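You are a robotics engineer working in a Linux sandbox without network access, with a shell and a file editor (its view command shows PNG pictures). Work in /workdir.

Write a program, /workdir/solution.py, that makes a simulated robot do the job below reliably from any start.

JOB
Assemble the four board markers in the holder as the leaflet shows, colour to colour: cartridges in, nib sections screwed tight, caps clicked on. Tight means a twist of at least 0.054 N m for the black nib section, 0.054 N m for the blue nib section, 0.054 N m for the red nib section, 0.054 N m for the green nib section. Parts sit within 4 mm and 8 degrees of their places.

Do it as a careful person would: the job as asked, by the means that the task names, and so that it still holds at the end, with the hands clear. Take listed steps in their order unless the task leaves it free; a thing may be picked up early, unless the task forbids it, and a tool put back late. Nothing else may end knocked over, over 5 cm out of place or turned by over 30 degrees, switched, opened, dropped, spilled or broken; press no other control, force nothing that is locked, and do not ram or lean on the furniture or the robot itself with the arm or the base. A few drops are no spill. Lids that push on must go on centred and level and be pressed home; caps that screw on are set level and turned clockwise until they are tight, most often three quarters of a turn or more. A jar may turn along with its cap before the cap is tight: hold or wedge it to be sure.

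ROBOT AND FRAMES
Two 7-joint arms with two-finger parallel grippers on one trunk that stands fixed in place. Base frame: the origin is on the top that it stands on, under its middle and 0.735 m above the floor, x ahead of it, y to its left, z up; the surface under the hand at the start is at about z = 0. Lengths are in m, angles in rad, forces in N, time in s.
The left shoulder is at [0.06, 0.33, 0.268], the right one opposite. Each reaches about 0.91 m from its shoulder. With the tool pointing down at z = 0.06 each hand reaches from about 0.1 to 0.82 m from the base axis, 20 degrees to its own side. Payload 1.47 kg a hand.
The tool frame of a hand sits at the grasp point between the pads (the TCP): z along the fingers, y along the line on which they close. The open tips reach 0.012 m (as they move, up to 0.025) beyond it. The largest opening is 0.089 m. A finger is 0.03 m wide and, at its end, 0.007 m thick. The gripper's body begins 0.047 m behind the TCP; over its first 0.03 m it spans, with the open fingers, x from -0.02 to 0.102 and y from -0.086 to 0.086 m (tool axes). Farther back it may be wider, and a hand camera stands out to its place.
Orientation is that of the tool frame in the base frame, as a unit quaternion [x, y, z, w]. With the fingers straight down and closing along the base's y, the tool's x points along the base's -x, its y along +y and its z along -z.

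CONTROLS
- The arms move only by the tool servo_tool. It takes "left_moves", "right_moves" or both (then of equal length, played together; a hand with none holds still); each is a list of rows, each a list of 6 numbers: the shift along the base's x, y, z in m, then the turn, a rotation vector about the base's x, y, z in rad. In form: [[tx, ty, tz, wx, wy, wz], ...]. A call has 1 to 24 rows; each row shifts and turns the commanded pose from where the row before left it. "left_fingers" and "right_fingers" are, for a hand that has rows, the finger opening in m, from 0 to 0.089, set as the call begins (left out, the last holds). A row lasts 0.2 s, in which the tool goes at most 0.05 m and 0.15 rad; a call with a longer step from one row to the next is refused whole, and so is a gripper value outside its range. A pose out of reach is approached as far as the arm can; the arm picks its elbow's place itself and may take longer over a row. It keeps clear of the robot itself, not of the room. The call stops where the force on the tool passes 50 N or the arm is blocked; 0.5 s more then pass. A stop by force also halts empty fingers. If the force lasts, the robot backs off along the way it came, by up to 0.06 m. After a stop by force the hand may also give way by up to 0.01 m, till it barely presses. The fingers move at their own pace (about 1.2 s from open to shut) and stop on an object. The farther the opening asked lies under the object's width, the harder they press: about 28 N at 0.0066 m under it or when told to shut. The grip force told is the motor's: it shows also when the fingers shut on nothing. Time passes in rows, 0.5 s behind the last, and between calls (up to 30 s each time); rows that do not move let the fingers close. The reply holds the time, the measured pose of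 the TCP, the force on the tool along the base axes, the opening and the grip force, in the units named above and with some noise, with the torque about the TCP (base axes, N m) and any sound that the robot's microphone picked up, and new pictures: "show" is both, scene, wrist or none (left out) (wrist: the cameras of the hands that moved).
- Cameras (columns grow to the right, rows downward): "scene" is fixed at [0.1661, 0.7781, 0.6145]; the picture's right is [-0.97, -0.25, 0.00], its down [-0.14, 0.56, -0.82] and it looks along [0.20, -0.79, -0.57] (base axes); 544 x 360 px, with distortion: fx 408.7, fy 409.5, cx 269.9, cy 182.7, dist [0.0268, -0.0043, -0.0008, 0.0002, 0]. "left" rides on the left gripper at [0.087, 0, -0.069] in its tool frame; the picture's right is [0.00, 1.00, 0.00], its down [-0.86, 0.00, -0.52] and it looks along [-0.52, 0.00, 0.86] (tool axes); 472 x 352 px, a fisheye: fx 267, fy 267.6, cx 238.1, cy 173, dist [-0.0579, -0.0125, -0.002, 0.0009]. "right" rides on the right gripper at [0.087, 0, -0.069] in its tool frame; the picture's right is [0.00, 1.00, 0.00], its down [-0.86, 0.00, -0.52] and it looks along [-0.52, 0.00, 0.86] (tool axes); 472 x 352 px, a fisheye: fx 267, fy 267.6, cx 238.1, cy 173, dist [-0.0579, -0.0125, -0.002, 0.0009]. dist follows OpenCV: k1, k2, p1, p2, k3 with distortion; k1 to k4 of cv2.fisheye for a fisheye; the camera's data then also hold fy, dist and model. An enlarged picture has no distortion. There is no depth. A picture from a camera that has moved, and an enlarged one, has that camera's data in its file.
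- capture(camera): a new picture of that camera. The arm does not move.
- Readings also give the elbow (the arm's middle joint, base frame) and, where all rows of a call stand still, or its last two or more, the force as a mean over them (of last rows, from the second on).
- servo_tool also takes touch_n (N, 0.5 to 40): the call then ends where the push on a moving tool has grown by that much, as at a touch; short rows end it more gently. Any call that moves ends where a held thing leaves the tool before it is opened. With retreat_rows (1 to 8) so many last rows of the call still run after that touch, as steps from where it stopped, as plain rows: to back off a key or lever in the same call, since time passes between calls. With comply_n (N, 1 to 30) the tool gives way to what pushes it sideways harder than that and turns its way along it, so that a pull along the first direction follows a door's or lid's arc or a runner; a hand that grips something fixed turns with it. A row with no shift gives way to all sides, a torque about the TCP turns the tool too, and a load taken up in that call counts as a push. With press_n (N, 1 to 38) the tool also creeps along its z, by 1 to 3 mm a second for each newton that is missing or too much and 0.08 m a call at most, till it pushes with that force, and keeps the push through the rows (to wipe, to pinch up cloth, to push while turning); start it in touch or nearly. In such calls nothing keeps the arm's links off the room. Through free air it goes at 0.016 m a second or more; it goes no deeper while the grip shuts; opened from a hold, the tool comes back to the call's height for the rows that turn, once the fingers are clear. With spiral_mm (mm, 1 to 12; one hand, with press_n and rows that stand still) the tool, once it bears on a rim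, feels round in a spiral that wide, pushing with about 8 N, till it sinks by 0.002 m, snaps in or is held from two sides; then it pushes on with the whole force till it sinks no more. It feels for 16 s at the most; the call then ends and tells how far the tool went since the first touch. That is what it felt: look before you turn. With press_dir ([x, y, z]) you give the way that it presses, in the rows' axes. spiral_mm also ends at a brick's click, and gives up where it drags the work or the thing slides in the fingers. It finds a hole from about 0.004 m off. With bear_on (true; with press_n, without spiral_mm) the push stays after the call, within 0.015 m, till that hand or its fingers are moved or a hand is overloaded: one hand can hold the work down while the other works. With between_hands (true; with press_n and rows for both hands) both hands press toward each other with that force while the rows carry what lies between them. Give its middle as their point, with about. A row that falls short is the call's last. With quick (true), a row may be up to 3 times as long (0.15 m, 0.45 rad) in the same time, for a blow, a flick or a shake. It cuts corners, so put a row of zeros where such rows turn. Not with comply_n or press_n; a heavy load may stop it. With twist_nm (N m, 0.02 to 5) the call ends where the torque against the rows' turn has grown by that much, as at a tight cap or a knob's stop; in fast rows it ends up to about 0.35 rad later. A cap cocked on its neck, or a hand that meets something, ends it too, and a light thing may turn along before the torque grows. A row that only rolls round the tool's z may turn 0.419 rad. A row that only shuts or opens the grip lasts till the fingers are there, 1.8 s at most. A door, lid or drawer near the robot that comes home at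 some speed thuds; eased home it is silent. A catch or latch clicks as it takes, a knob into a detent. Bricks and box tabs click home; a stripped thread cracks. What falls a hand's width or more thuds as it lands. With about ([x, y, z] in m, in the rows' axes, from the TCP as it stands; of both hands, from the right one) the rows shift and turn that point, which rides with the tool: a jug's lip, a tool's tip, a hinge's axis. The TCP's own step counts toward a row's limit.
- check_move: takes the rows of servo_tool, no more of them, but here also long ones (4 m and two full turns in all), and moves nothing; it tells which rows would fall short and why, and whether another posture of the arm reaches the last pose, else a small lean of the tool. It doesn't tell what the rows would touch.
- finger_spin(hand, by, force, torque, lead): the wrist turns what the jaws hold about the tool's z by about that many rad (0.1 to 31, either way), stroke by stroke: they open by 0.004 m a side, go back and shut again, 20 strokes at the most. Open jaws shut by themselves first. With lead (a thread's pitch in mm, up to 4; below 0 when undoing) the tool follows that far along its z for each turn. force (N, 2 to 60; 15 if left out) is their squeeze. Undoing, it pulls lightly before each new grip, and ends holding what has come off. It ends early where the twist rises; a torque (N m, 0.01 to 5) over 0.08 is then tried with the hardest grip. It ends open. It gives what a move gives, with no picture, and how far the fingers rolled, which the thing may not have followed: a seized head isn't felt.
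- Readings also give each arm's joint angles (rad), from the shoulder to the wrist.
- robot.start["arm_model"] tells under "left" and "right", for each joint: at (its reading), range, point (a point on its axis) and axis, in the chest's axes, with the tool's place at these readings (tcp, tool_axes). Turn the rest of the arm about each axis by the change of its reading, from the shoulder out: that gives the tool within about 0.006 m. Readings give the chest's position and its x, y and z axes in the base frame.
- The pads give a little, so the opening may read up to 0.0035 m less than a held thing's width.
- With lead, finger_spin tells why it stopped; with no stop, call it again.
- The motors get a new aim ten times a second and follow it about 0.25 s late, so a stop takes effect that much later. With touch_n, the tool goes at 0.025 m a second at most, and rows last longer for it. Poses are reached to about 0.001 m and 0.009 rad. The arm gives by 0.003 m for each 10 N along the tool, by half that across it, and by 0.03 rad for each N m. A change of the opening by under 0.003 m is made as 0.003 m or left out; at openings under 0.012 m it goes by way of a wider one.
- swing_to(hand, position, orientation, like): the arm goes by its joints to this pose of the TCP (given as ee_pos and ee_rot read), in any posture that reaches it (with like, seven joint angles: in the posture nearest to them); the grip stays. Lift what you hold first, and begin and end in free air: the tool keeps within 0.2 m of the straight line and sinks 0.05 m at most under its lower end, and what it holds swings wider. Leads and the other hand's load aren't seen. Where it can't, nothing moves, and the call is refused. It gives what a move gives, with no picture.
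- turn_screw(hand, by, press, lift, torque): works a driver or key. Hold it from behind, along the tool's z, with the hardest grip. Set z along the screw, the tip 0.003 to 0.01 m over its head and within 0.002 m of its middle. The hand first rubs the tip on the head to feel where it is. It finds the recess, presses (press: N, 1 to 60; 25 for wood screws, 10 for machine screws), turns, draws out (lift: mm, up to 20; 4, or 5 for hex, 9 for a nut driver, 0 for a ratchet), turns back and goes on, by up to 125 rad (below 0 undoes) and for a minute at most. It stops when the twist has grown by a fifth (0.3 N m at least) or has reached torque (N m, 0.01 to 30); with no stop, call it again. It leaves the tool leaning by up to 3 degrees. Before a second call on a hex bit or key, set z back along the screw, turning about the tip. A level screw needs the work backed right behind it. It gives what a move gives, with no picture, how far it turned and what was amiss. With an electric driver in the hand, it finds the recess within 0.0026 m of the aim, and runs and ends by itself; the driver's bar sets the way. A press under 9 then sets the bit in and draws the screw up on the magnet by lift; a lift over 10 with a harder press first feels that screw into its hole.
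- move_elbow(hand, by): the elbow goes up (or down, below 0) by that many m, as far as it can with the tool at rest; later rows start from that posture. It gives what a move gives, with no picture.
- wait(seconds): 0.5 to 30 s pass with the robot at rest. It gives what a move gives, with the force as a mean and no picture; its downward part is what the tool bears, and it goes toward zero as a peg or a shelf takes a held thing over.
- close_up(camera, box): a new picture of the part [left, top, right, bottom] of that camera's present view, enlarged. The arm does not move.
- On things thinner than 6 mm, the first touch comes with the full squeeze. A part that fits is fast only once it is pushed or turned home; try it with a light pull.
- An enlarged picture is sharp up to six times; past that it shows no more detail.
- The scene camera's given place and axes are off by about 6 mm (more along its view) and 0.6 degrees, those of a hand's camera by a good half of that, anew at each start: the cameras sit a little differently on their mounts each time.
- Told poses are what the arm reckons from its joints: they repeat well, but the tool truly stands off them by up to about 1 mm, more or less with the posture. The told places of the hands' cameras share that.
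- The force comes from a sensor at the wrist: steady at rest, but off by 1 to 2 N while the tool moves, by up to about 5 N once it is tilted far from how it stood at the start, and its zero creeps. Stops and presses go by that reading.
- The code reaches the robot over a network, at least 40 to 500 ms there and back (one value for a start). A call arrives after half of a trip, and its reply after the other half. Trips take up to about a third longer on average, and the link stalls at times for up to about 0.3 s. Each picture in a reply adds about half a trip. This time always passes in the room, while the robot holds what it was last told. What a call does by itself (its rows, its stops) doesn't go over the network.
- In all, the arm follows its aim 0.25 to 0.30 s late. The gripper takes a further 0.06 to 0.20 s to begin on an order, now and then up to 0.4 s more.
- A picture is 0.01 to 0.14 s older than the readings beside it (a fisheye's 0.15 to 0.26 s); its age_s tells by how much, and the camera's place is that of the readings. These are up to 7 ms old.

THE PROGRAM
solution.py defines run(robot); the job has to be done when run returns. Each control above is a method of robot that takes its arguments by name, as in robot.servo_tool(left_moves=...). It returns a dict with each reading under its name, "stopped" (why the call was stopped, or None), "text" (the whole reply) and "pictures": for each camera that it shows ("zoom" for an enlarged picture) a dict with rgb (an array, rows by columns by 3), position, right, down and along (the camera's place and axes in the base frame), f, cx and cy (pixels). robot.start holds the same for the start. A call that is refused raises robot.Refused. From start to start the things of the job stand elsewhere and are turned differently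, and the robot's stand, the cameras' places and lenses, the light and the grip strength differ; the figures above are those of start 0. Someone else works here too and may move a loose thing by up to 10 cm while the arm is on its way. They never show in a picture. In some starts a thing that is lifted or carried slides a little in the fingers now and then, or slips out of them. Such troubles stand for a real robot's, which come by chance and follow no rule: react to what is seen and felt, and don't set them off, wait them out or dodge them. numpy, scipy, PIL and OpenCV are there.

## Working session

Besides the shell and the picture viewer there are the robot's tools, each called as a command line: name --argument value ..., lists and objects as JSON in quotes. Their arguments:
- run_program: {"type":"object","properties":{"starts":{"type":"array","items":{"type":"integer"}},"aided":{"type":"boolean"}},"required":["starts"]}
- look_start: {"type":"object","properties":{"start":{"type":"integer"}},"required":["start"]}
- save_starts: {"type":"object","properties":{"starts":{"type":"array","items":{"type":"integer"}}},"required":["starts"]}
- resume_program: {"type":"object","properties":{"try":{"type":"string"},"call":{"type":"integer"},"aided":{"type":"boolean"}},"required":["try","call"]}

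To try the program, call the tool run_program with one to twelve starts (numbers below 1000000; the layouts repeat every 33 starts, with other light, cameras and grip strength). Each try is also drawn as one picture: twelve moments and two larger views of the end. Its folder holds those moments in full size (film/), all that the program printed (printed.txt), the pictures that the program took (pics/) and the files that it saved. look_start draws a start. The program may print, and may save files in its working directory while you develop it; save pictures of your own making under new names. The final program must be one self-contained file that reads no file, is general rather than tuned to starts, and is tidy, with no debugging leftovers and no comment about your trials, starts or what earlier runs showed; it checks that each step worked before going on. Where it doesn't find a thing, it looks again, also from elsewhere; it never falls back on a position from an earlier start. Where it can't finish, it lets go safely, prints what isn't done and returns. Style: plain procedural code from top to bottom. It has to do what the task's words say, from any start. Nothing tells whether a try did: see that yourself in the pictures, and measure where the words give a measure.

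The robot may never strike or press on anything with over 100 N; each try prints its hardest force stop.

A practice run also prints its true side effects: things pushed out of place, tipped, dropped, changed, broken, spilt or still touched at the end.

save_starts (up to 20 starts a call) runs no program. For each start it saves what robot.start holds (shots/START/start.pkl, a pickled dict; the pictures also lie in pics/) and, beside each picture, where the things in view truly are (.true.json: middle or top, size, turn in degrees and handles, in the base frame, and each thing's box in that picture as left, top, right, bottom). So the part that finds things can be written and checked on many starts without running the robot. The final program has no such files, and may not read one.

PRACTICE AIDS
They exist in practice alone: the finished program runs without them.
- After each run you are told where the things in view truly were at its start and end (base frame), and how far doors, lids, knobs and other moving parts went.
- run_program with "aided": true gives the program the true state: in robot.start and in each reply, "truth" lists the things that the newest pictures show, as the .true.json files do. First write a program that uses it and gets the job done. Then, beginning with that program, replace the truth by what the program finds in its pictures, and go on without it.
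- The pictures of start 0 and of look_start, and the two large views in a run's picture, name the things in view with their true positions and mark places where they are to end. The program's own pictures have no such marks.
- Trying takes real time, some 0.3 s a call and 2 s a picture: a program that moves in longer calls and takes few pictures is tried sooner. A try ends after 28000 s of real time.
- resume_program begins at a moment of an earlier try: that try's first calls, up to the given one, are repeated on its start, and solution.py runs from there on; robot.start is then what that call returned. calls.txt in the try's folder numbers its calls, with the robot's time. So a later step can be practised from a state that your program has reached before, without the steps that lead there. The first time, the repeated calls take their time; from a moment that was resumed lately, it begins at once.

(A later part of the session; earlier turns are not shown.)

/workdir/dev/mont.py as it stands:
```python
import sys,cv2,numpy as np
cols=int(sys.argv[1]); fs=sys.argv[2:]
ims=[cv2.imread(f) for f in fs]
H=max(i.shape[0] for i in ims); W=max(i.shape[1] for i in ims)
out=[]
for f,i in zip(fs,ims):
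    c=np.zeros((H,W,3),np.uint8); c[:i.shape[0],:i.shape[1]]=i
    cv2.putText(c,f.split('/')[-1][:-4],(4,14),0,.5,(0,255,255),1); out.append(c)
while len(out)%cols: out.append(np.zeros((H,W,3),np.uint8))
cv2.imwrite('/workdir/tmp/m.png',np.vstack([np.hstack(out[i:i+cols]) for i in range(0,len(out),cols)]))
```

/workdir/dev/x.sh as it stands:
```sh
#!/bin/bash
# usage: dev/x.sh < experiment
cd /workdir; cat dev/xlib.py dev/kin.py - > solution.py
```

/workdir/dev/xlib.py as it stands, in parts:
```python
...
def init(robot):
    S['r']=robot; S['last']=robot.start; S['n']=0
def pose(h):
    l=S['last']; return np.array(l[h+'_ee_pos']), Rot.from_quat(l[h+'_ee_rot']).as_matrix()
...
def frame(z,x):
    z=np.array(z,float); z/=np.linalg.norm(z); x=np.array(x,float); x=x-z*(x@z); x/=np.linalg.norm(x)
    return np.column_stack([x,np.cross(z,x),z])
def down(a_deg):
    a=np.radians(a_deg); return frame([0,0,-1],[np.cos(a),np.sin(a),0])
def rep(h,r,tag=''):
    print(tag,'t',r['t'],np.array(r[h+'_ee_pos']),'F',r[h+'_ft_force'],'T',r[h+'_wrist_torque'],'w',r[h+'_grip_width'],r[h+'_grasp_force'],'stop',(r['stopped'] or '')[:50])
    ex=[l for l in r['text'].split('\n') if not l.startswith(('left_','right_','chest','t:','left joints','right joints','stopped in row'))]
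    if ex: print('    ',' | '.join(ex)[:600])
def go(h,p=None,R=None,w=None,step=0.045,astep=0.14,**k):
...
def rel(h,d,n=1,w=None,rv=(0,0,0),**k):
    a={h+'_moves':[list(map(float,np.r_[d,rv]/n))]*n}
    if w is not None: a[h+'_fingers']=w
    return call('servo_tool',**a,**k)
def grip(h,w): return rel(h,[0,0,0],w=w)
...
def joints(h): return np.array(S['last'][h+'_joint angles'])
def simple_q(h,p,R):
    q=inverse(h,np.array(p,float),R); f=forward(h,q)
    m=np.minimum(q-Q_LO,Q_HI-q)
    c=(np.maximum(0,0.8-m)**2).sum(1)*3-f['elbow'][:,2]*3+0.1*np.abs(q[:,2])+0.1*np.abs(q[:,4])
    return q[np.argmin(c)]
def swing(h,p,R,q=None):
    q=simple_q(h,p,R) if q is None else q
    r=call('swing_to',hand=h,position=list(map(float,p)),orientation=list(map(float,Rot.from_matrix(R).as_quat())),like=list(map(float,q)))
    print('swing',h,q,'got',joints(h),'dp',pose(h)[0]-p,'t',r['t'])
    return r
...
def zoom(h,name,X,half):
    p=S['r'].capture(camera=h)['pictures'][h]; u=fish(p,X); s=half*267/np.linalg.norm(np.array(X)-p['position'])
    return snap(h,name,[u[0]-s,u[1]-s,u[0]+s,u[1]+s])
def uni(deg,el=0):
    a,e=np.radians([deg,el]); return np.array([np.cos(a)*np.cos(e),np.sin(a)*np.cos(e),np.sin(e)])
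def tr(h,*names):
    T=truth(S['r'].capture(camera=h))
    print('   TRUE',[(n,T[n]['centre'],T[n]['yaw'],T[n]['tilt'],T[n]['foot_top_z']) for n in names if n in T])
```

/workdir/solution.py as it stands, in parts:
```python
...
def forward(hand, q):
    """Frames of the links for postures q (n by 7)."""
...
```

resume_program --try "runs/017_start1" --call 301 --aided true

```text
start 1: the program crashed; ended at 359 s after 11 calls; force stops 0; side effects: marker black cap is still touched; picture: runs/018_start1/film.png
truly, at the start (base frame, m): marker holder middle [0.367, 0.075, 0.024], turned -90.0 degrees; black barrel middle [0.487, 0.215, 0.055], turned -90.0 degrees; black ink cartridge middle [0.487, 0.015, 0.06], turned -90.0 degrees; blue barrel middle [0.487, 0.315, 0.055], turned -90.0 degrees; blue ink cartridge middle [0.487, -0.085, 0.06], turned -90.0 degrees; red barrel middle [0.487, 0.165, 0.055], turned -90.0 degrees; red ink cartridge middle [0.487, 0.065, 0.06], turned -90.0 degrees; green barrel middle [0.487, 0.265, 0.055], turned -90.0 degrees; green ink cartridge middle [0.487, -0.035, 0.06], turned -90.0 degrees; black nib section middle [0.306, 0.247, 0.017], turned 110.0 degrees; black marker cap middle [0.309, 0.013, 0.019], turned -73.0 degrees; blue nib section middle [0.181, 0.3, 0.009], turned -170.0 degrees; blue marker cap middle [0.307, 0.316, 0.019], turned -105.0 degrees; red nib section middle [0.133, 0.166, 0.009], turned -84.0 degrees; red marker cap middle [0.318, -0.068, 0.019], turned -72.0 degrees; green nib section middle [0.349, 0.313, 0.017], turned -40.0 degrees
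truly, at the end (base frame, m): marker holder middle [0.367, 0.075, 0.024], turned -90.0 degrees; black barrel middle [0.367, 0.15, 0.061], turned -83.0 degrees; blue barrel middle [0.487, 0.315, 0.055], turned -90.0 degrees; blue ink cartridge middle [0.487, -0.085, 0.06], turned -90.0 degrees; red barrel middle [0.487, 0.165, 0.055], turned -90.0 degrees; red ink cartridge middle [0.487, 0.065, 0.06], turned -90.0 degrees; green barrel middle [0.487, 0.265, 0.055], turned -90.0 degrees; green ink cartridge middle [0.487, -0.035, 0.06], turned -90.0 degrees; black nib section middle [0.367, 0.15, 0.122], turned -14.0 degrees; black marker cap middle [0.309, 0.014, 0.219], turned -73.0 degrees; blue nib section middle [0.181, 0.3, 0.009], turned -170.0 degrees; blue marker cap middle [0.307, 0.316, 0.019], turned -105.0 degrees; red nib section middle [0.133, 0.166, 0.009], turned -84.0 degrees; red marker cap middle [0.318, -0.068, 0.019], turned -72.0 degrees; green nib section middle [0.349, 0.313, 0.017], turned -40.0 degrees; green marker cap middle [0.17, -0.094, 0.011], turned -109.0 degrees
swing left [-0.0509 -0.6525 -0.0133  2.405  -0.0082  1.3891 -0.06  ] got [-0.045 -0.653 -0.019  2.405 -0.007  1.389 -0.061] dp [-0.0003  0.     -0.0004] t 346.3
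swing right [ 2.1561  0.2981 -0.6473  2.5437  1.6939 -0.5652 -0.54  ] got [ 2.063  0.278 -0.553  2.546  1.674 -0.593 -0.531] dp [-0.     -0.0006 -0.0002] t 350.2
 t 352.6 [0.2992 0.0102 0.0468] F [-0.6, -0.1, 0.2] T [-0.03, -0.03, 0.0] w 0.0344 0.1 stop 
 t 354.2 [0.2995 0.0104 0.0381] F [-0.5, -0.2, 0.1] T [-0.02, -0.02, 0.01] w 0.0344 0.0 stop 
 t 356.0 [0.2995 0.0101 0.038 ] F [-0.3, -0.4, 0.2] T [-0.01, -0.01, 0.03] w 0.0212 27.3 stop 
[-0.7078 -0.0074 -0.7063] [0.0071 0.0002 0.0339]
Traceback (most recent call last):
  File "solution.py", line 165, in run
    swing(g,p2+[0,0,0.08],R2); go(g,p2+[0,0,0.033],R2); zoom(g,'k2',top+[0,0,0.025],0.03)
    ~~~~~^^^^^^^^^^^^^^^^^^^^
  File "solution.py", line 56, in swing
    r=call('swing_to',hand=h,position=list(map(float,p)),orientation=list(map(float,Rot.from_matrix(R).as_quat())),like=list(map(float,q)))
  File "solution.py", line 10, in call
    r=getattr(S['r'],name)(**k)
Refused: it found no way there; nothing moved
```

```bash
cd /workdir; d=$(ls -d runs/* | tail -1); echo $d;tail -1 $d/calls.txt; head -16 $d/printed.txt;  python3 dev/mont.py 3 $d/k?.png
```

```text
runs/018_start1
311 358.9 s close_up
swing left [-0.0509 -0.6525 -0.0133  2.405  -0.0082  1.3891 -0.06  ] got [-0.045 -0.653 -0.019  2.405 -0.007  1.389 -0.061] dp [-0.0003  0.     -0.0004] t 346.3
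swing right [ 2.1561  0.2981 -0.6473  2.5437  1.6939 -0.5652 -0.54  ] got [ 2.063  0.278 -0.553  2.546  1.674 -0.593 -0.531] dp [-0.     -0.0006 -0.0002] t 350.2
 t 352.6 [0.2992 0.0102 0.0468] F [-0.6, -0.1, 0.2] T [-0.03, -0.03, 0.0] w 0.0344 0.1 stop 
 t 354.2 [0.2995 0.0104 0.0381] F [-0.5, -0.2, 0.1] T [-0.02, -0.02, 0.01] w 0.0344 0.0 stop 
 t 356.0 [0.2995 0.0101 0.038 ] F [-0.3, -0.4, 0.2] T [-0.01, -0.01, 0.03] w 0.0212 27.3 stop 
[-0.7078 -0.0074 -0.7063] [0.0071 0.0002 0.0339]
Traceback (most recent call last):
  File "solution.py", line 165, in run
    swing(g,p2+[0,0,0.08],R2); go(g,p2+[0,0,0.033],R2); zoom(g,'k2',top+[0,0,0.025],0.03)
    ~~~~~^^^^^^^^^^^^^^^^^^^^
  File "solution.py", line 56, in swing
    r=call('swing_to',hand=h,position=list(map(float,p)),orientation=list(map(float,Rot.from_matrix(R).as_quat())),like=list(map(float,q)))
```

View /workdir/tmp/m.png

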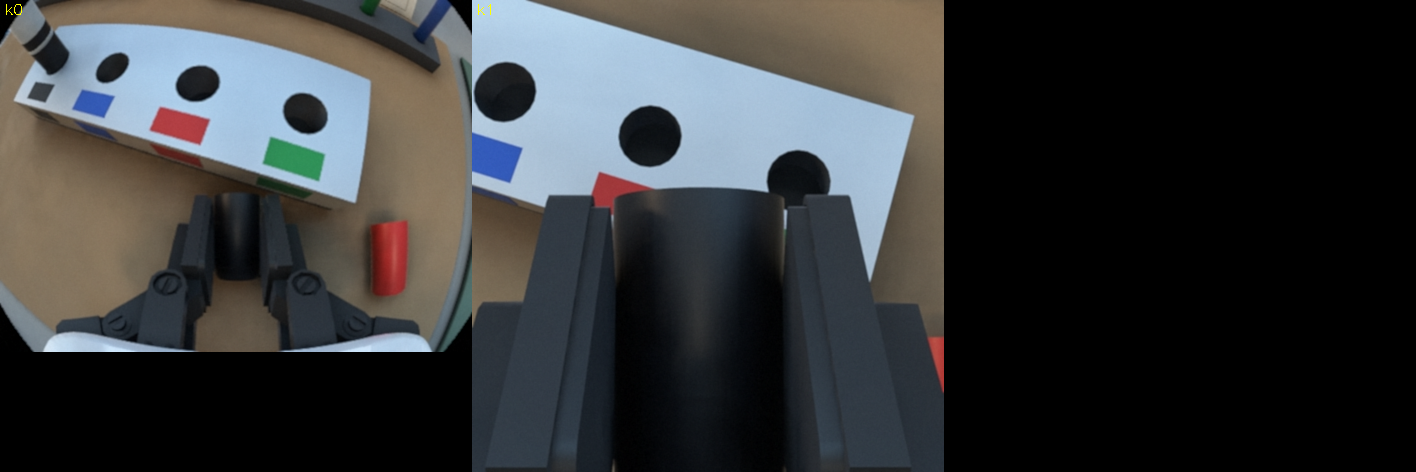

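```bash
cd /workdir; cat >> dev/xlib.py <<'E'
def swings(h,p,R,n=3):
    q1=simple_q(h,p,R); q0=joints(h)
    for i in range(1,n):
        q=q0+(q1-q0)*i/n; f=forward(h,q); print('via',f['p'][0]); swing(h,f['p'][0],f['R'][0],q)
    swing(h,p,R,q1)
E
dev/x.sh <<'E'
def run(robot):
    init(robot); h='left'; g='right'; Z=np.array([0,0,1.])
    ub=np.array([-0.7078,-0.0074,-0.7063]); bb=np.array([0.0071,0.0002,0.0339])
    al=np.arccos(-ub[2]); az=uni(160)
    R2=frame(-np.cos(al)*Z+np.sin(al)*az,-Z)
    top=np.array([0.367,0.15,0.117]); p2=top-R2@bb
    swing(h,[0.25,0.5,0.3],down(0))
    swings(g,p2+[0,0,0.12],R2); go(g,p2+[0,0,0.033],R2); zoom(g,'k2',top+[0,0,0.025],0.03)
    for i in range(20):
        r=rel(g,[0,0,-0.002],n=1,touch_n=3)
        if i>12 or r['stopped']: rep(g,r,'down %.4f'%(pose(g)[0][2]-p2[2]))
        if r['stopped'] or r[g+'_ft_force'][2]>2.5: break
    rep(g,grip(g,0.036)); rel(g,-0.05*R2[:,2],n=3)
    zoom(g,'k3',top+[0,0,0.01],0.03); tr(g,'black marker cap')
    rel(g,[0,0,0.1],n=3); swings(g,[0.3,-0.25,0.3],down(0))
    grip(h,0.0); swing(h,[0.367,0.15,0.24],down(0))
    go(h,[0.367,0.15,0.19]); rep(h,rel(h,[0,0,-0.02],n=10,touch_n=2),'touch')
    for i in range(14):
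        r=rel(h,[0,0,-0.001]); rep(h,r)
        if r['left_ft_force'][2]>36: break
    rel(h,[0,0,0.04],n=2); grip(h,0.036); tr(h,'black marker cap'); zoom(h,'k4',top+[0,0,0.01],0.03)
E
sed -i "s/    print('swing',h,q/    if 0: print('swing',h,q/" dev/xlib.py solution.py
```

```text
(no output)
```

resume_program --try "runs/018_start1" --call 311 --aided true

```text
start 1: the program crashed; ended at 361 s after 2 calls; force stops 0; side effects: marker black cap is still touched; picture: runs/019_start1/film.png
truly, at the start (base frame, m): marker holder middle [0.367, 0.075, 0.024], turned -90.0 degrees; black barrel middle [0.487, 0.215, 0.055], turned -90.0 degrees; black ink cartridge middle [0.487, 0.015, 0.06], turned -90.0 degrees; blue barrel middle [0.487, 0.315, 0.055], turned -90.0 degrees; blue ink cartridge middle [0.487, -0.085, 0.06], turned -90.0 degrees; red barrel middle [0.487, 0.165, 0.055], turned -90.0 degrees; red ink cartridge middle [0.487, 0.065, 0.06], turned -90.0 degrees; green barrel middle [0.487, 0.265, 0.055], turned -90.0 degrees; green ink cartridge middle [0.487, -0.035, 0.06], turned -90.0 degrees; black nib section middle [0.306, 0.247, 0.017], turned 110.0 degrees; black marker cap middle [0.309, 0.013, 0.019], turned -73.0 degrees; blue nib section middle [0.181, 0.3, 0.009], turned -170.0 degrees; blue marker cap middle [0.307, 0.316, 0.019], turned -105.0 degrees; red nib section middle [0.133, 0.166, 0.009], turned -84.0 degrees; red marker cap middle [0.318, -0.068, 0.019], turned -72.0 degrees; green nib section middle [0.349, 0.313, 0.017], turned -40.0 degrees
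truly, at the end (base frame, m): marker holder middle [0.367, 0.075, 0.024], turned -90.0 degrees; black barrel middle [0.367, 0.15, 0.061], turned -83.0 degrees; blue barrel middle [0.487, 0.315, 0.055], turned -90.0 degrees; blue ink cartridge middle [0.487, -0.085, 0.06], turned -90.0 degrees; red barrel middle [0.487, 0.165, 0.055], turned -90.0 degrees; red ink cartridge middle [0.487, 0.065, 0.06], turned -90.0 degrees; green barrel middle [0.487, 0.265, 0.055], turned -90.0 degrees; green ink cartridge middle [0.487, -0.035, 0.06], turned -90.0 degrees; black nib section middle [0.367, 0.15, 0.122], turned -14.0 degrees; black marker cap middle [0.308, 0.013, 0.22], turned -73.0 degrees; blue nib section middle [0.181, 0.3, 0.009], turned -170.0 degrees; blue marker cap middle [0.307, 0.316, 0.019], turned -105.0 degrees; red nib section middle [0.133, 0.166, 0.009], turned -84.0 degrees; red marker cap middle [0.318, -0.068, 0.019], turned -72.0 degrees; green nib section middle [0.349, 0.313, 0.017], turned -40.0 degrees; green marker cap middle [0.17, -0.094, 0.011], turned -109.0 degrees
via [0.344  0.2583 0.311 ]
Traceback (most recent call last):
  File "solution.py", line 162, in run
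    swings(g,p2+[0,0,0.12],R2); go(g,p2+[0,0,0.033],R2); zoom(g,'k2',top+[0,0,0.025],0.03)
    ~~~~~~^^^^^^^^^^^^^^^^^^^^
  File "solution.py", line 80, in swings
    q=q0+(q1-q0)*i/n; f=forward(h,q); print('via',f['p'][0]); swing(h,f['p'][0],f['R'][0],q)
                                                              ~~~~~^^^^^^^^^^^^^^^^^^^^^^^^^
  File "solution.py", line 56, in swing
    r=call('swing_to',hand=h,position=list(map(float,p)),orientation=list(map(float,Rot.from_matrix(R).as_quat())),like=list(map(float,q)))
  File "solution.py", line 10, in call
    r=getattr(S['r'],name)(**k)
Refused: it found no way there; nothing moved
```

```bash
cd /workdir; d=$(ls -d runs/* | tail -1); echo $d;tail -1 $d/calls.txt;  python3 dev/mont.py 3 $d/k?.png
```

```text
runs/019_start1
312 360.6 s swing_to[ WARN:0@0.008] global loadsave.cpp:275 findDecoder imread_('runs/019_start1/k?.png'): can't open/read file: check file path/integrity
Traceback (most recent call last):
  File "/workdir/dev/mont.py", line 4, in <module>
    H=max(i.shape[0] for i in ims); W=max(i.shape[1] for i in ims)
  File "/workdir/dev/mont.py", line 4, in <genexpr>
    H=max(i.shape[0] for i in ims); W=max(i.shape[1] for i in ims)
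          ^^^^^^^
AttributeError: 'NoneType' object has no attribute 'shape'
```

View /workdir/tmp/m.png

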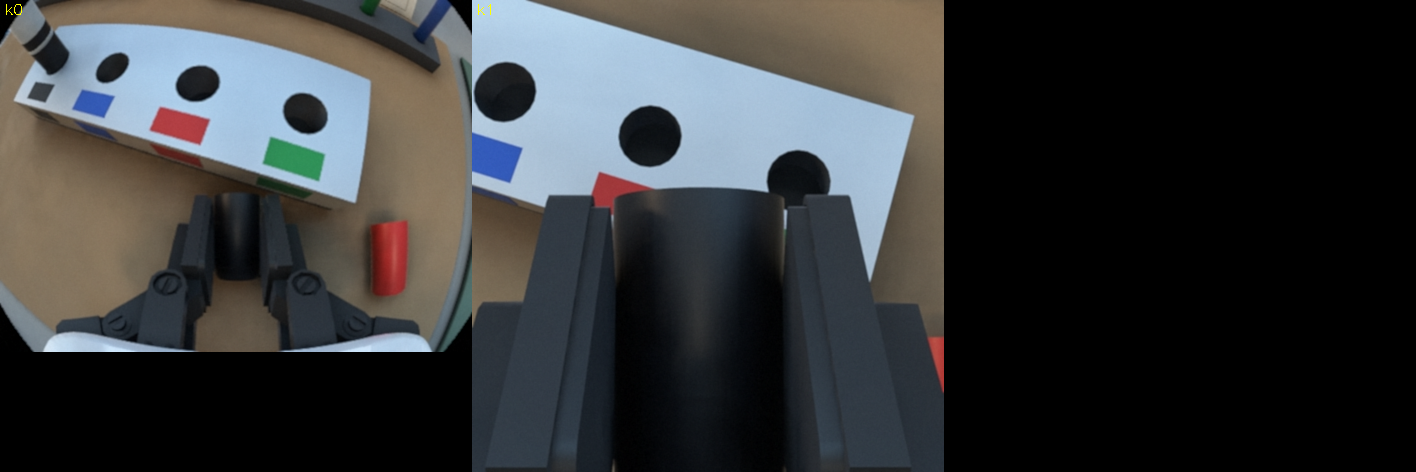

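```bash
cd /workdir; python3 - <<'E'
import cv2,numpy as np,pickle
ims=[]
for s in range(33):
    d=pickle.load(open(f'shots/{s}/start.pkl','rb')); p=d['pictures']['scene']
    print(s,p['position'],p['along'],round(p['f']),end=' | ')
    if s>=12:
        im=p['rgb'][:,:,::-1].copy(); cv2.putText(im,str(s),(5,20),0,.7,(0,255,255),2); ims.append(cv2.resize(im,None,fx=.72,fy=.72,interpolation=cv2.INTER_AREA))
ims+= [ims[0]*0]*3
cv2.imwrite('tmp/m.png',np.vstack([np.hstack(ims[i*4:i*4+4]) for i in range(6)]))
E
```

```text
0 [0.1661 0.7781 0.6145] [ 0.2024 -0.7938 -0.5735] 409 | 1 [-0.3288  1.0178  0.7822] [ 0.5537 -0.6624 -0.5047] 479 | 2 [-0.2787  0.7474  0.6281] [ 0.5609 -0.6767 -0.4769] 479 | 3 [0.0486 0.2233 0.9166] [ 0.3423 -0.1475 -0.9279] 469 | 4 [-0.2121 -0.3324  0.6844] [ 0.5499  0.553  -0.626 ] 422 | 5 [-0.3399  1.5571  1.1238] [ 0.4166 -0.6819 -0.6012] 479 | 6 [-0.0348  0.8194  0.7231] [ 0.31   -0.7426 -0.5936] 479 | 7 [0.0927 0.287  0.9917] [ 0.2924 -0.0738 -0.9534] 479 | 8 [0.1365 0.0987 1.0088] [ 0.1178  0.045  -0.992 ] 320 | 9 [-0.7888  1.5901  1.2854] [ 0.5173 -0.6672 -0.5361] 479 | 10 [0.1092 0.1191 0.994 ] [ 0.1267  0.016  -0.9918] 377 | 11 [-0.0294 -0.2276  0.8083] [ 0.3733  0.5175 -0.77  ] 382 | 12 [0.1192 0.8632 0.7033] [ 0.11   -0.7625 -0.6376] 479 | 13 [-0.0505 -0.2644  0.8277] [ 0.4508  0.4235 -0.7858] 371 | 14 [0.1503 0.149  1.014 ] [ 0.181  -0.1054 -0.9778] 479 | 15 [ 0.1916 -0.5966  0.3963] [ 0.187   0.9225 -0.3377] 436 | 16 [-0.1311 -0.2554  0.7763] [ 0.5534  0.4128 -0.7234] 421 | 17 [-0.0701  0.7119  0.6334] [ 0.5456 -0.5805 -0.6044] 422 | 18 [-0.0978 -0.264   0.8098] [ 0.3958  0.4806 -0.7825] 349 | 19 [-0.0738  0.9491  0.6628] [ 0.4157 -0.6521 -0.634 ] 421 | 20 [0.1311 0.729  0.6867] [ 0.2569 -0.7125 -0.6529] 471 | 21 [0.0427 0.7315 0.7586]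 [ 0.231  -0.6568 -0.7179] 441 | 22 [-0.047   1.0711  0.79  ] [ 0.3698 -0.7686 -0.5221] 479 | 23 [0.078  0.8445 0.6746] [ 0.2046 -0.7934 -0.5733] 479 | 24 [-0.0897 -0.2451  0.7141] [ 0.5592  0.4574 -0.6915] 394 | 25 [-0.2547  0.8581  0.7351] [ 0.6079 -0.4611 -0.6464] 390 | 26 [-0.2513 -0.3383  0.6489] [ 0.6055  0.5369 -0.5875] 430 | 27 [-0.115  -0.3122  0.683 ] [ 0.5477  0.5482 -0.6321] 433 | 28 [0.0782 0.7429 0.6642] [ 0.3164 -0.6811 -0.6602] 479 | 29 [0.0873 0.0259 1.0137] [ 0.196   0.0636 -0.9785] 373 | 30 [-0.0501  0.9944  0.6793] [ 0.3536 -0.6805 -0.6418] 381 | 31 [-0.1257  0.5877  0.7852] [ 0.4366 -0.5721 -0.6943] 479 | 32 [ 6.2700e-02 -5.0000e-04  1.0034e+00] [ 0.2647  0.1158 -0.9573] 414 | 
```

View /workdir/tmp/m.png

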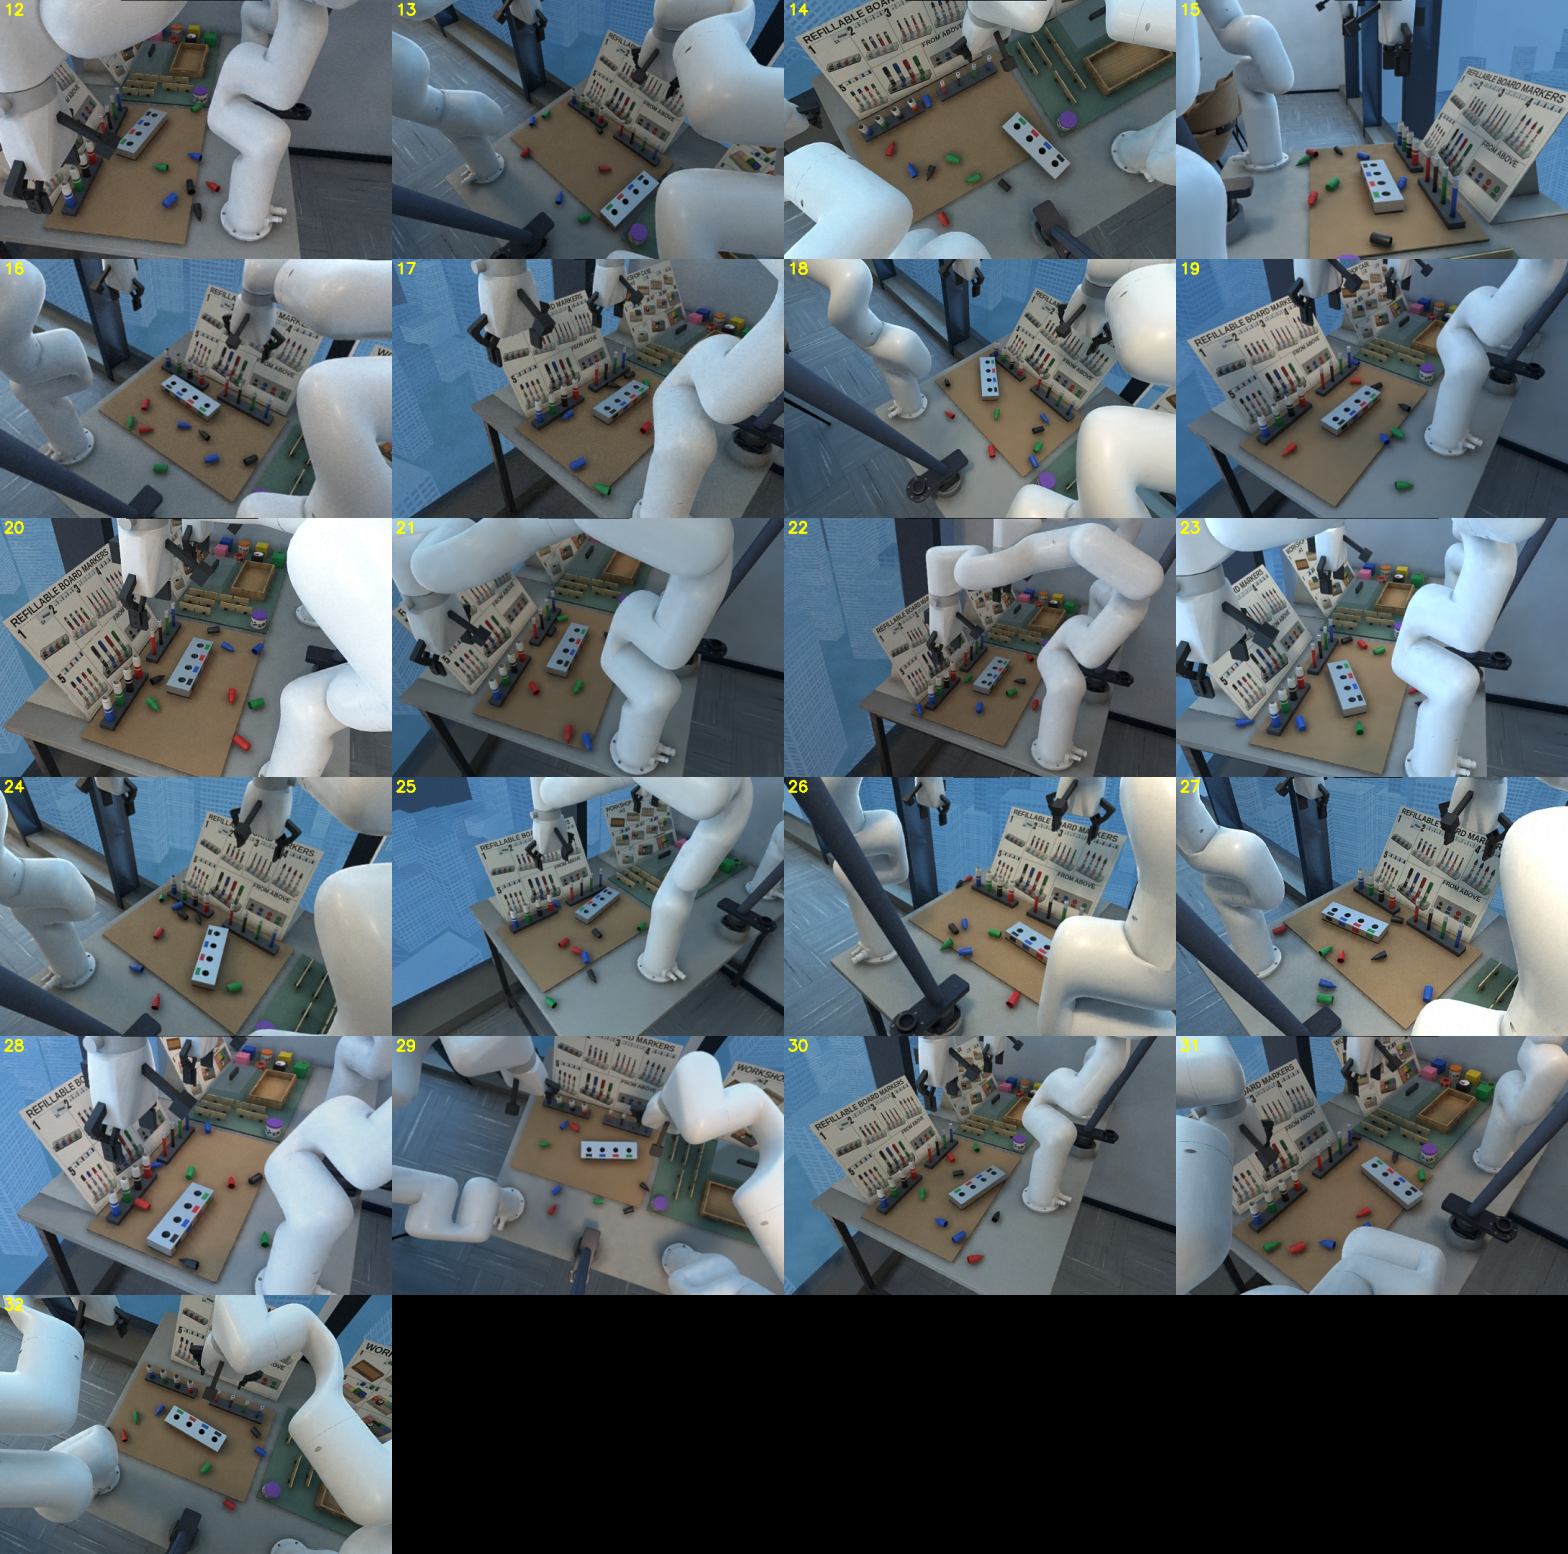

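```bash
cd /workdir; cat > tmp/tri.py <<'E'
import cv2,numpy as np,pickle
np.set_printoptions(precision=3,suppress=True)
C={s:pickle.load(open(f'shots/{s}/start.pkl','rb'))['pictures']['scene'] for s in range(33)}
def ray(s,u,v):
    p=C[s];K=np.array([[p['f'],0,p['cx']],[0,p['fy'],p['cy']],[0,0,1]])
    x,y=cv2.undistortPoints(np.array([[[u,v]]],float),K,p['dist'])[0,0]
    d=x*p['right']+y*p['down']+p['along'];return p['position'],d/np.linalg.norm(d)
def tri(*o):
    A=np.zeros((3,3));b=np.zeros(3)
    for s,u,v in o:
        c,d=ray(s,u,v);M=np.eye(3)-np.outer(d,d);A+=M;b+=M@c
    X=np.linalg.solve(A,b);return X,[round(float(np.linalg.norm(np.cross(X-ray(*k)[0],ray(*k)[1]))),3) for k in o]
def onz(s,u,v,z):
    c,d=ray(s,u,v);return c+d*(z-c[2])/d[2]
def proj(s,X):
    p=C[s];K=np.array([[p['f'],0,p['cx']],[0,p['fy'],p['cy']],[0,0,1]])
    Y=(np.array(X,float)-p['position'])@np.array([p['right'],p['down'],p['along']]).T
    return cv2.projectPoints(Y.reshape(-1,3),np.zeros(3),np.zeros(3),K,p['dist'])[0][:,0]
if __name__=='__main__':
    print('TL',tri((0,15,160),(4,341,48),(3,66,20)))
    print('TR',tri((0,148,68),(1,241,90),(2,202,83)))
    print('BL',onz(0,133,282,0),onz(3,110,168,0))
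    print('pole bottom',tri((1,450,205),(2,420,235),(4,215,310),(6,440,205)))
    for z in (0.8,0.9,1.0): print(onz(9,412,72,z),onz(9,400,40,z))
    print('purple',tri((0,333,146),(3,429,187),(10,451,217)))
    print('mat',onz(3,163,327,0.008),onz(3,408,222,0.008),onz(0,123,303,0.008),onz(0,310,342,0.008),onz(0,343,167,0.008))
    print('table',onz(0,20,300,0),onz(1,345,340,0))
E
python3 tmp/tri.py; cat > tmp/ov.py <<'E'
from tri import *
def poly(im,s,P,c,k=2):
    cv2.polylines(im,[np.int32(proj(s,P)*k)],False,c,1,cv2.LINE_AA)
ims=[]
for s in (0,3,9,2):
    im=cv2.resize(C[s]['rgb'][:,:,::-1],None,fx=1.5,fy=1.5,interpolation=cv2.INTER_CUBIC); dx=-0.05 if s==9 else 0
    L=np.array([[.545,.29,0],[.545,-.06,0],[.665,-.06,.235],[.665,.29,.235],[.545,.29,0]])+[dx,0,0]
    poly(im,s,L,(0,0,255),1.5)
    M=np.array([[.197,.375,.008],[.197,-.145,.008],[.537,-.145,.008],[.537,.375,.008],[.197,.375,.008]])+[dx,0,0]
    poly(im,s,M,(0,255,0),1.5)
    poly(im,s,[[0,0,0],[0,0,.1],[-.02,0,.12],[-.2,0,.75]],(0,255,255),1.5)
    for z in (0,.06): poly(im,s,np.array([[.19,-.17,z],[.62,-.17,z],[.62,-.7,z],[.19,-.7,z],[.19,-.17,z]])+[dx,0,0],(255,0,255),1.5)
    poly(im,s,np.array([[.63,-.2,0],[.63,-.55,0],[.75,-.55,.235],[.75,-.2,.235],[.63,-.2,0]])+[dx,0,0],(0,0,255),1.5)
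    ims.append(im)
cv2.imwrite('tmp/m.png',np.vstack([np.hstack(ims[:2]),np.hstack(ims[2:])]))
E
PYTHONPATH=tmp python3 tmp/ov.py
```

```text
TL (array([0.713, 0.324, 0.255]), [0.002, 0.003, 0.001])
TR (array([ 0.729, -0.138,  0.237]), [0.016, 0.028, 0.021])
BL [0.558 0.318 0.   ] [0.552 0.376 0.   ]
pole bottom (array([-0.032, -0.001,  0.133]), [0.019, 0.016, 0.028, 0.032])
[-0.279  0.249  0.8  ] [-0.109 -0.034  0.8  ]
[-0.384  0.525  0.9  ] [-0.249  0.301  0.9  ]
[-0.489  0.802  1.   ] [-0.389  0.635  1.   ]
purple (array([ 0.231, -0.276,  0.017]), [0.013, 0.057, 0.063])
mat [0.198 0.374 0.008] [ 0.195 -0.143  0.008] [0.545 0.373 0.008] [0.202 0.368 0.008] [ 0.205 -0.183  0.008]
table [0.737 0.407 0.   ] [-0.003  0.386  0.   ]Traceback (most recent call last):
  File "/workdir/tmp/ov.py", line 1, in <module>
    from tri import *
  File "/workdir/tmp/tri.py", line 1, in <module>
    import cv2,numpy as np,pickle
ModuleNotFoundError: No module named 'cv2'
```

View /workdir/tmp/m.png

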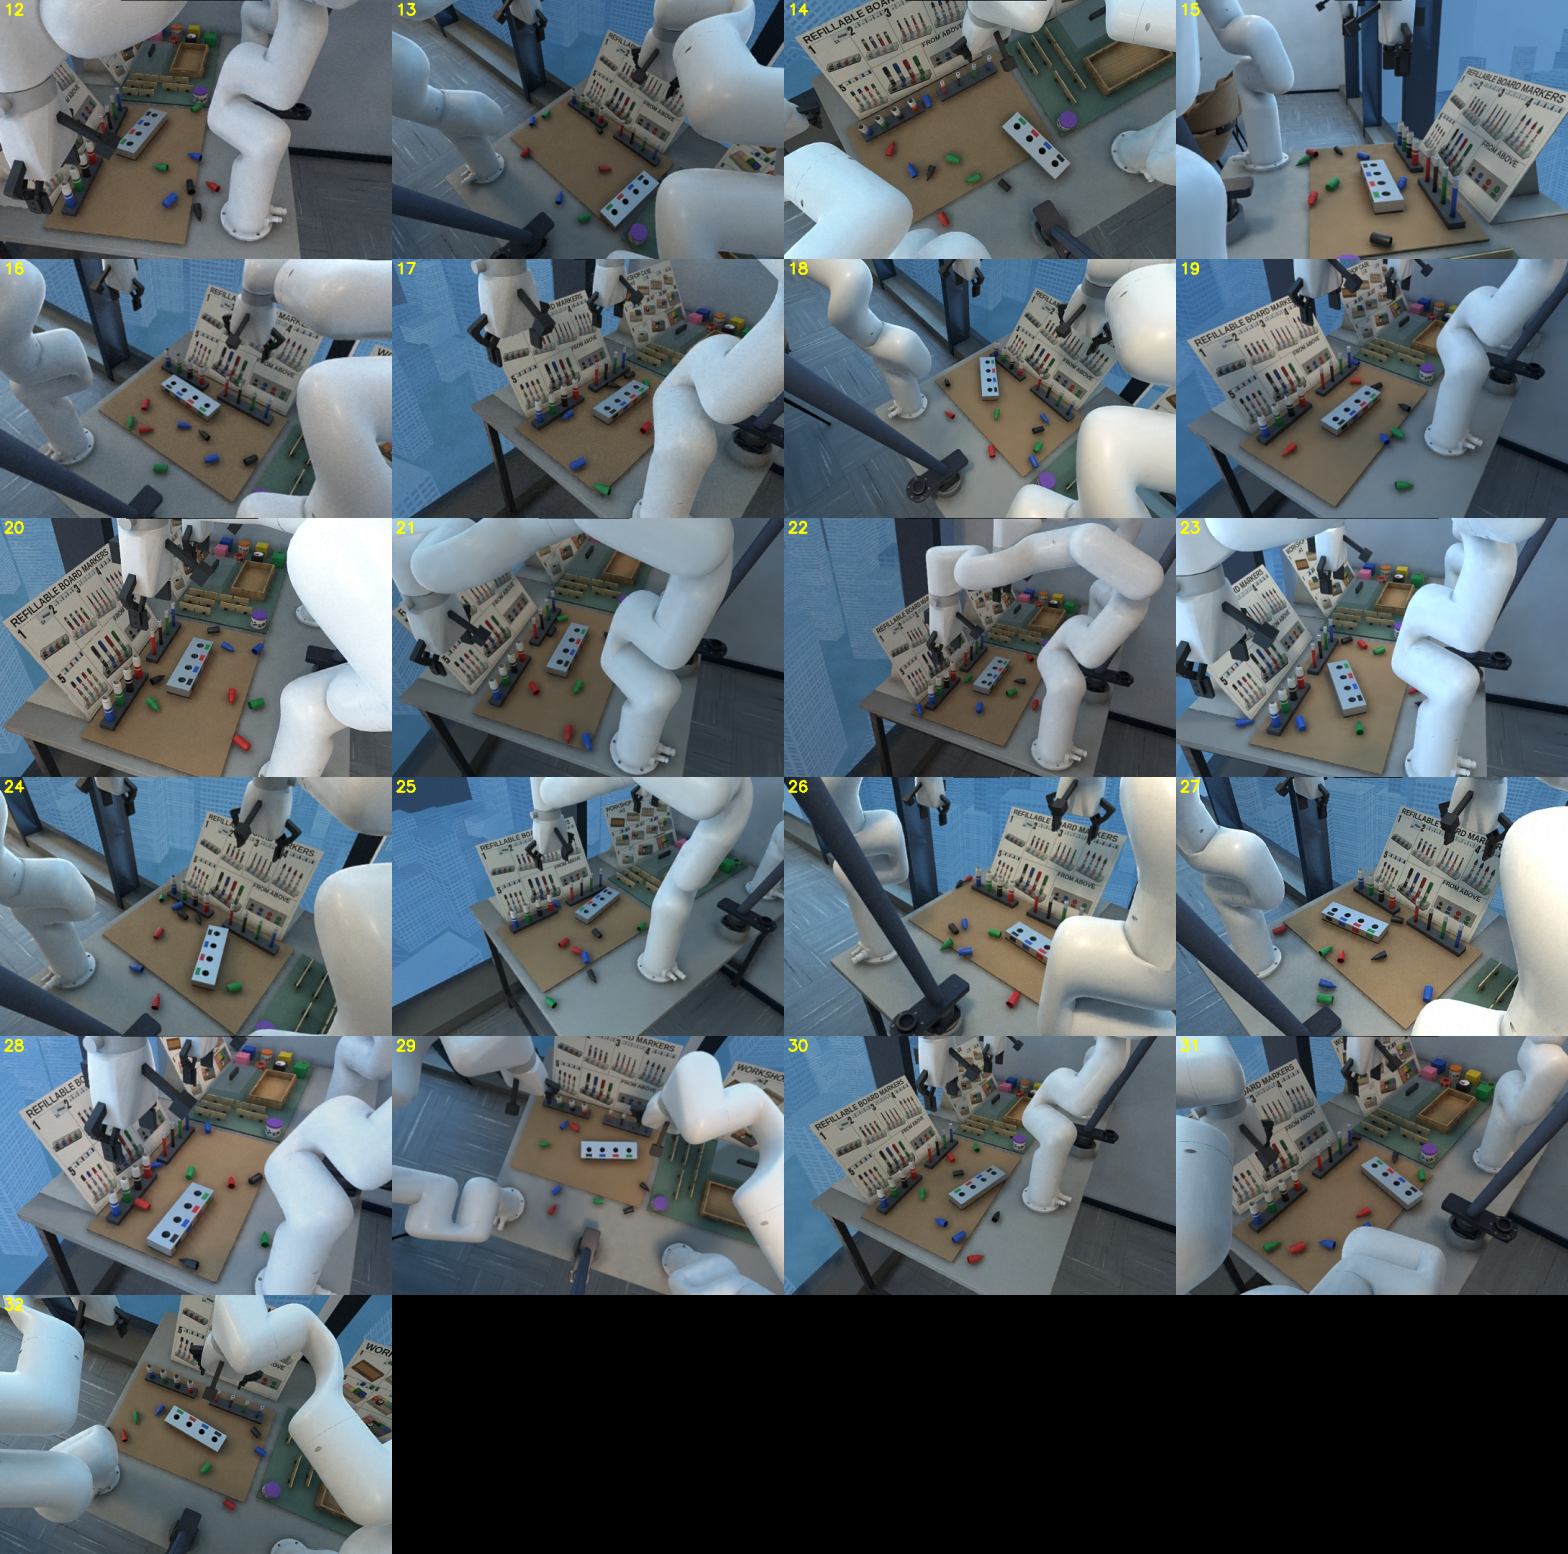

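```bash
cd /workdir; rm tmp/m.png; sed -i 's/L=np.array(.*)+\[dx/L=np.array([[.552,.322,0],[.552,-.092,0],[.71,-.092,.255],[.71,.322,.255],[.552,.322,0]])+[dx/; s/\[-.02,0,.12\],\[-.2,0,.75\]/[-.03,0,.13],[-.17,0,.62],[-.12,0,.8]/' tmp/ov.py; python3 tmp/ov.py && echo ok
```

```text
ok
```

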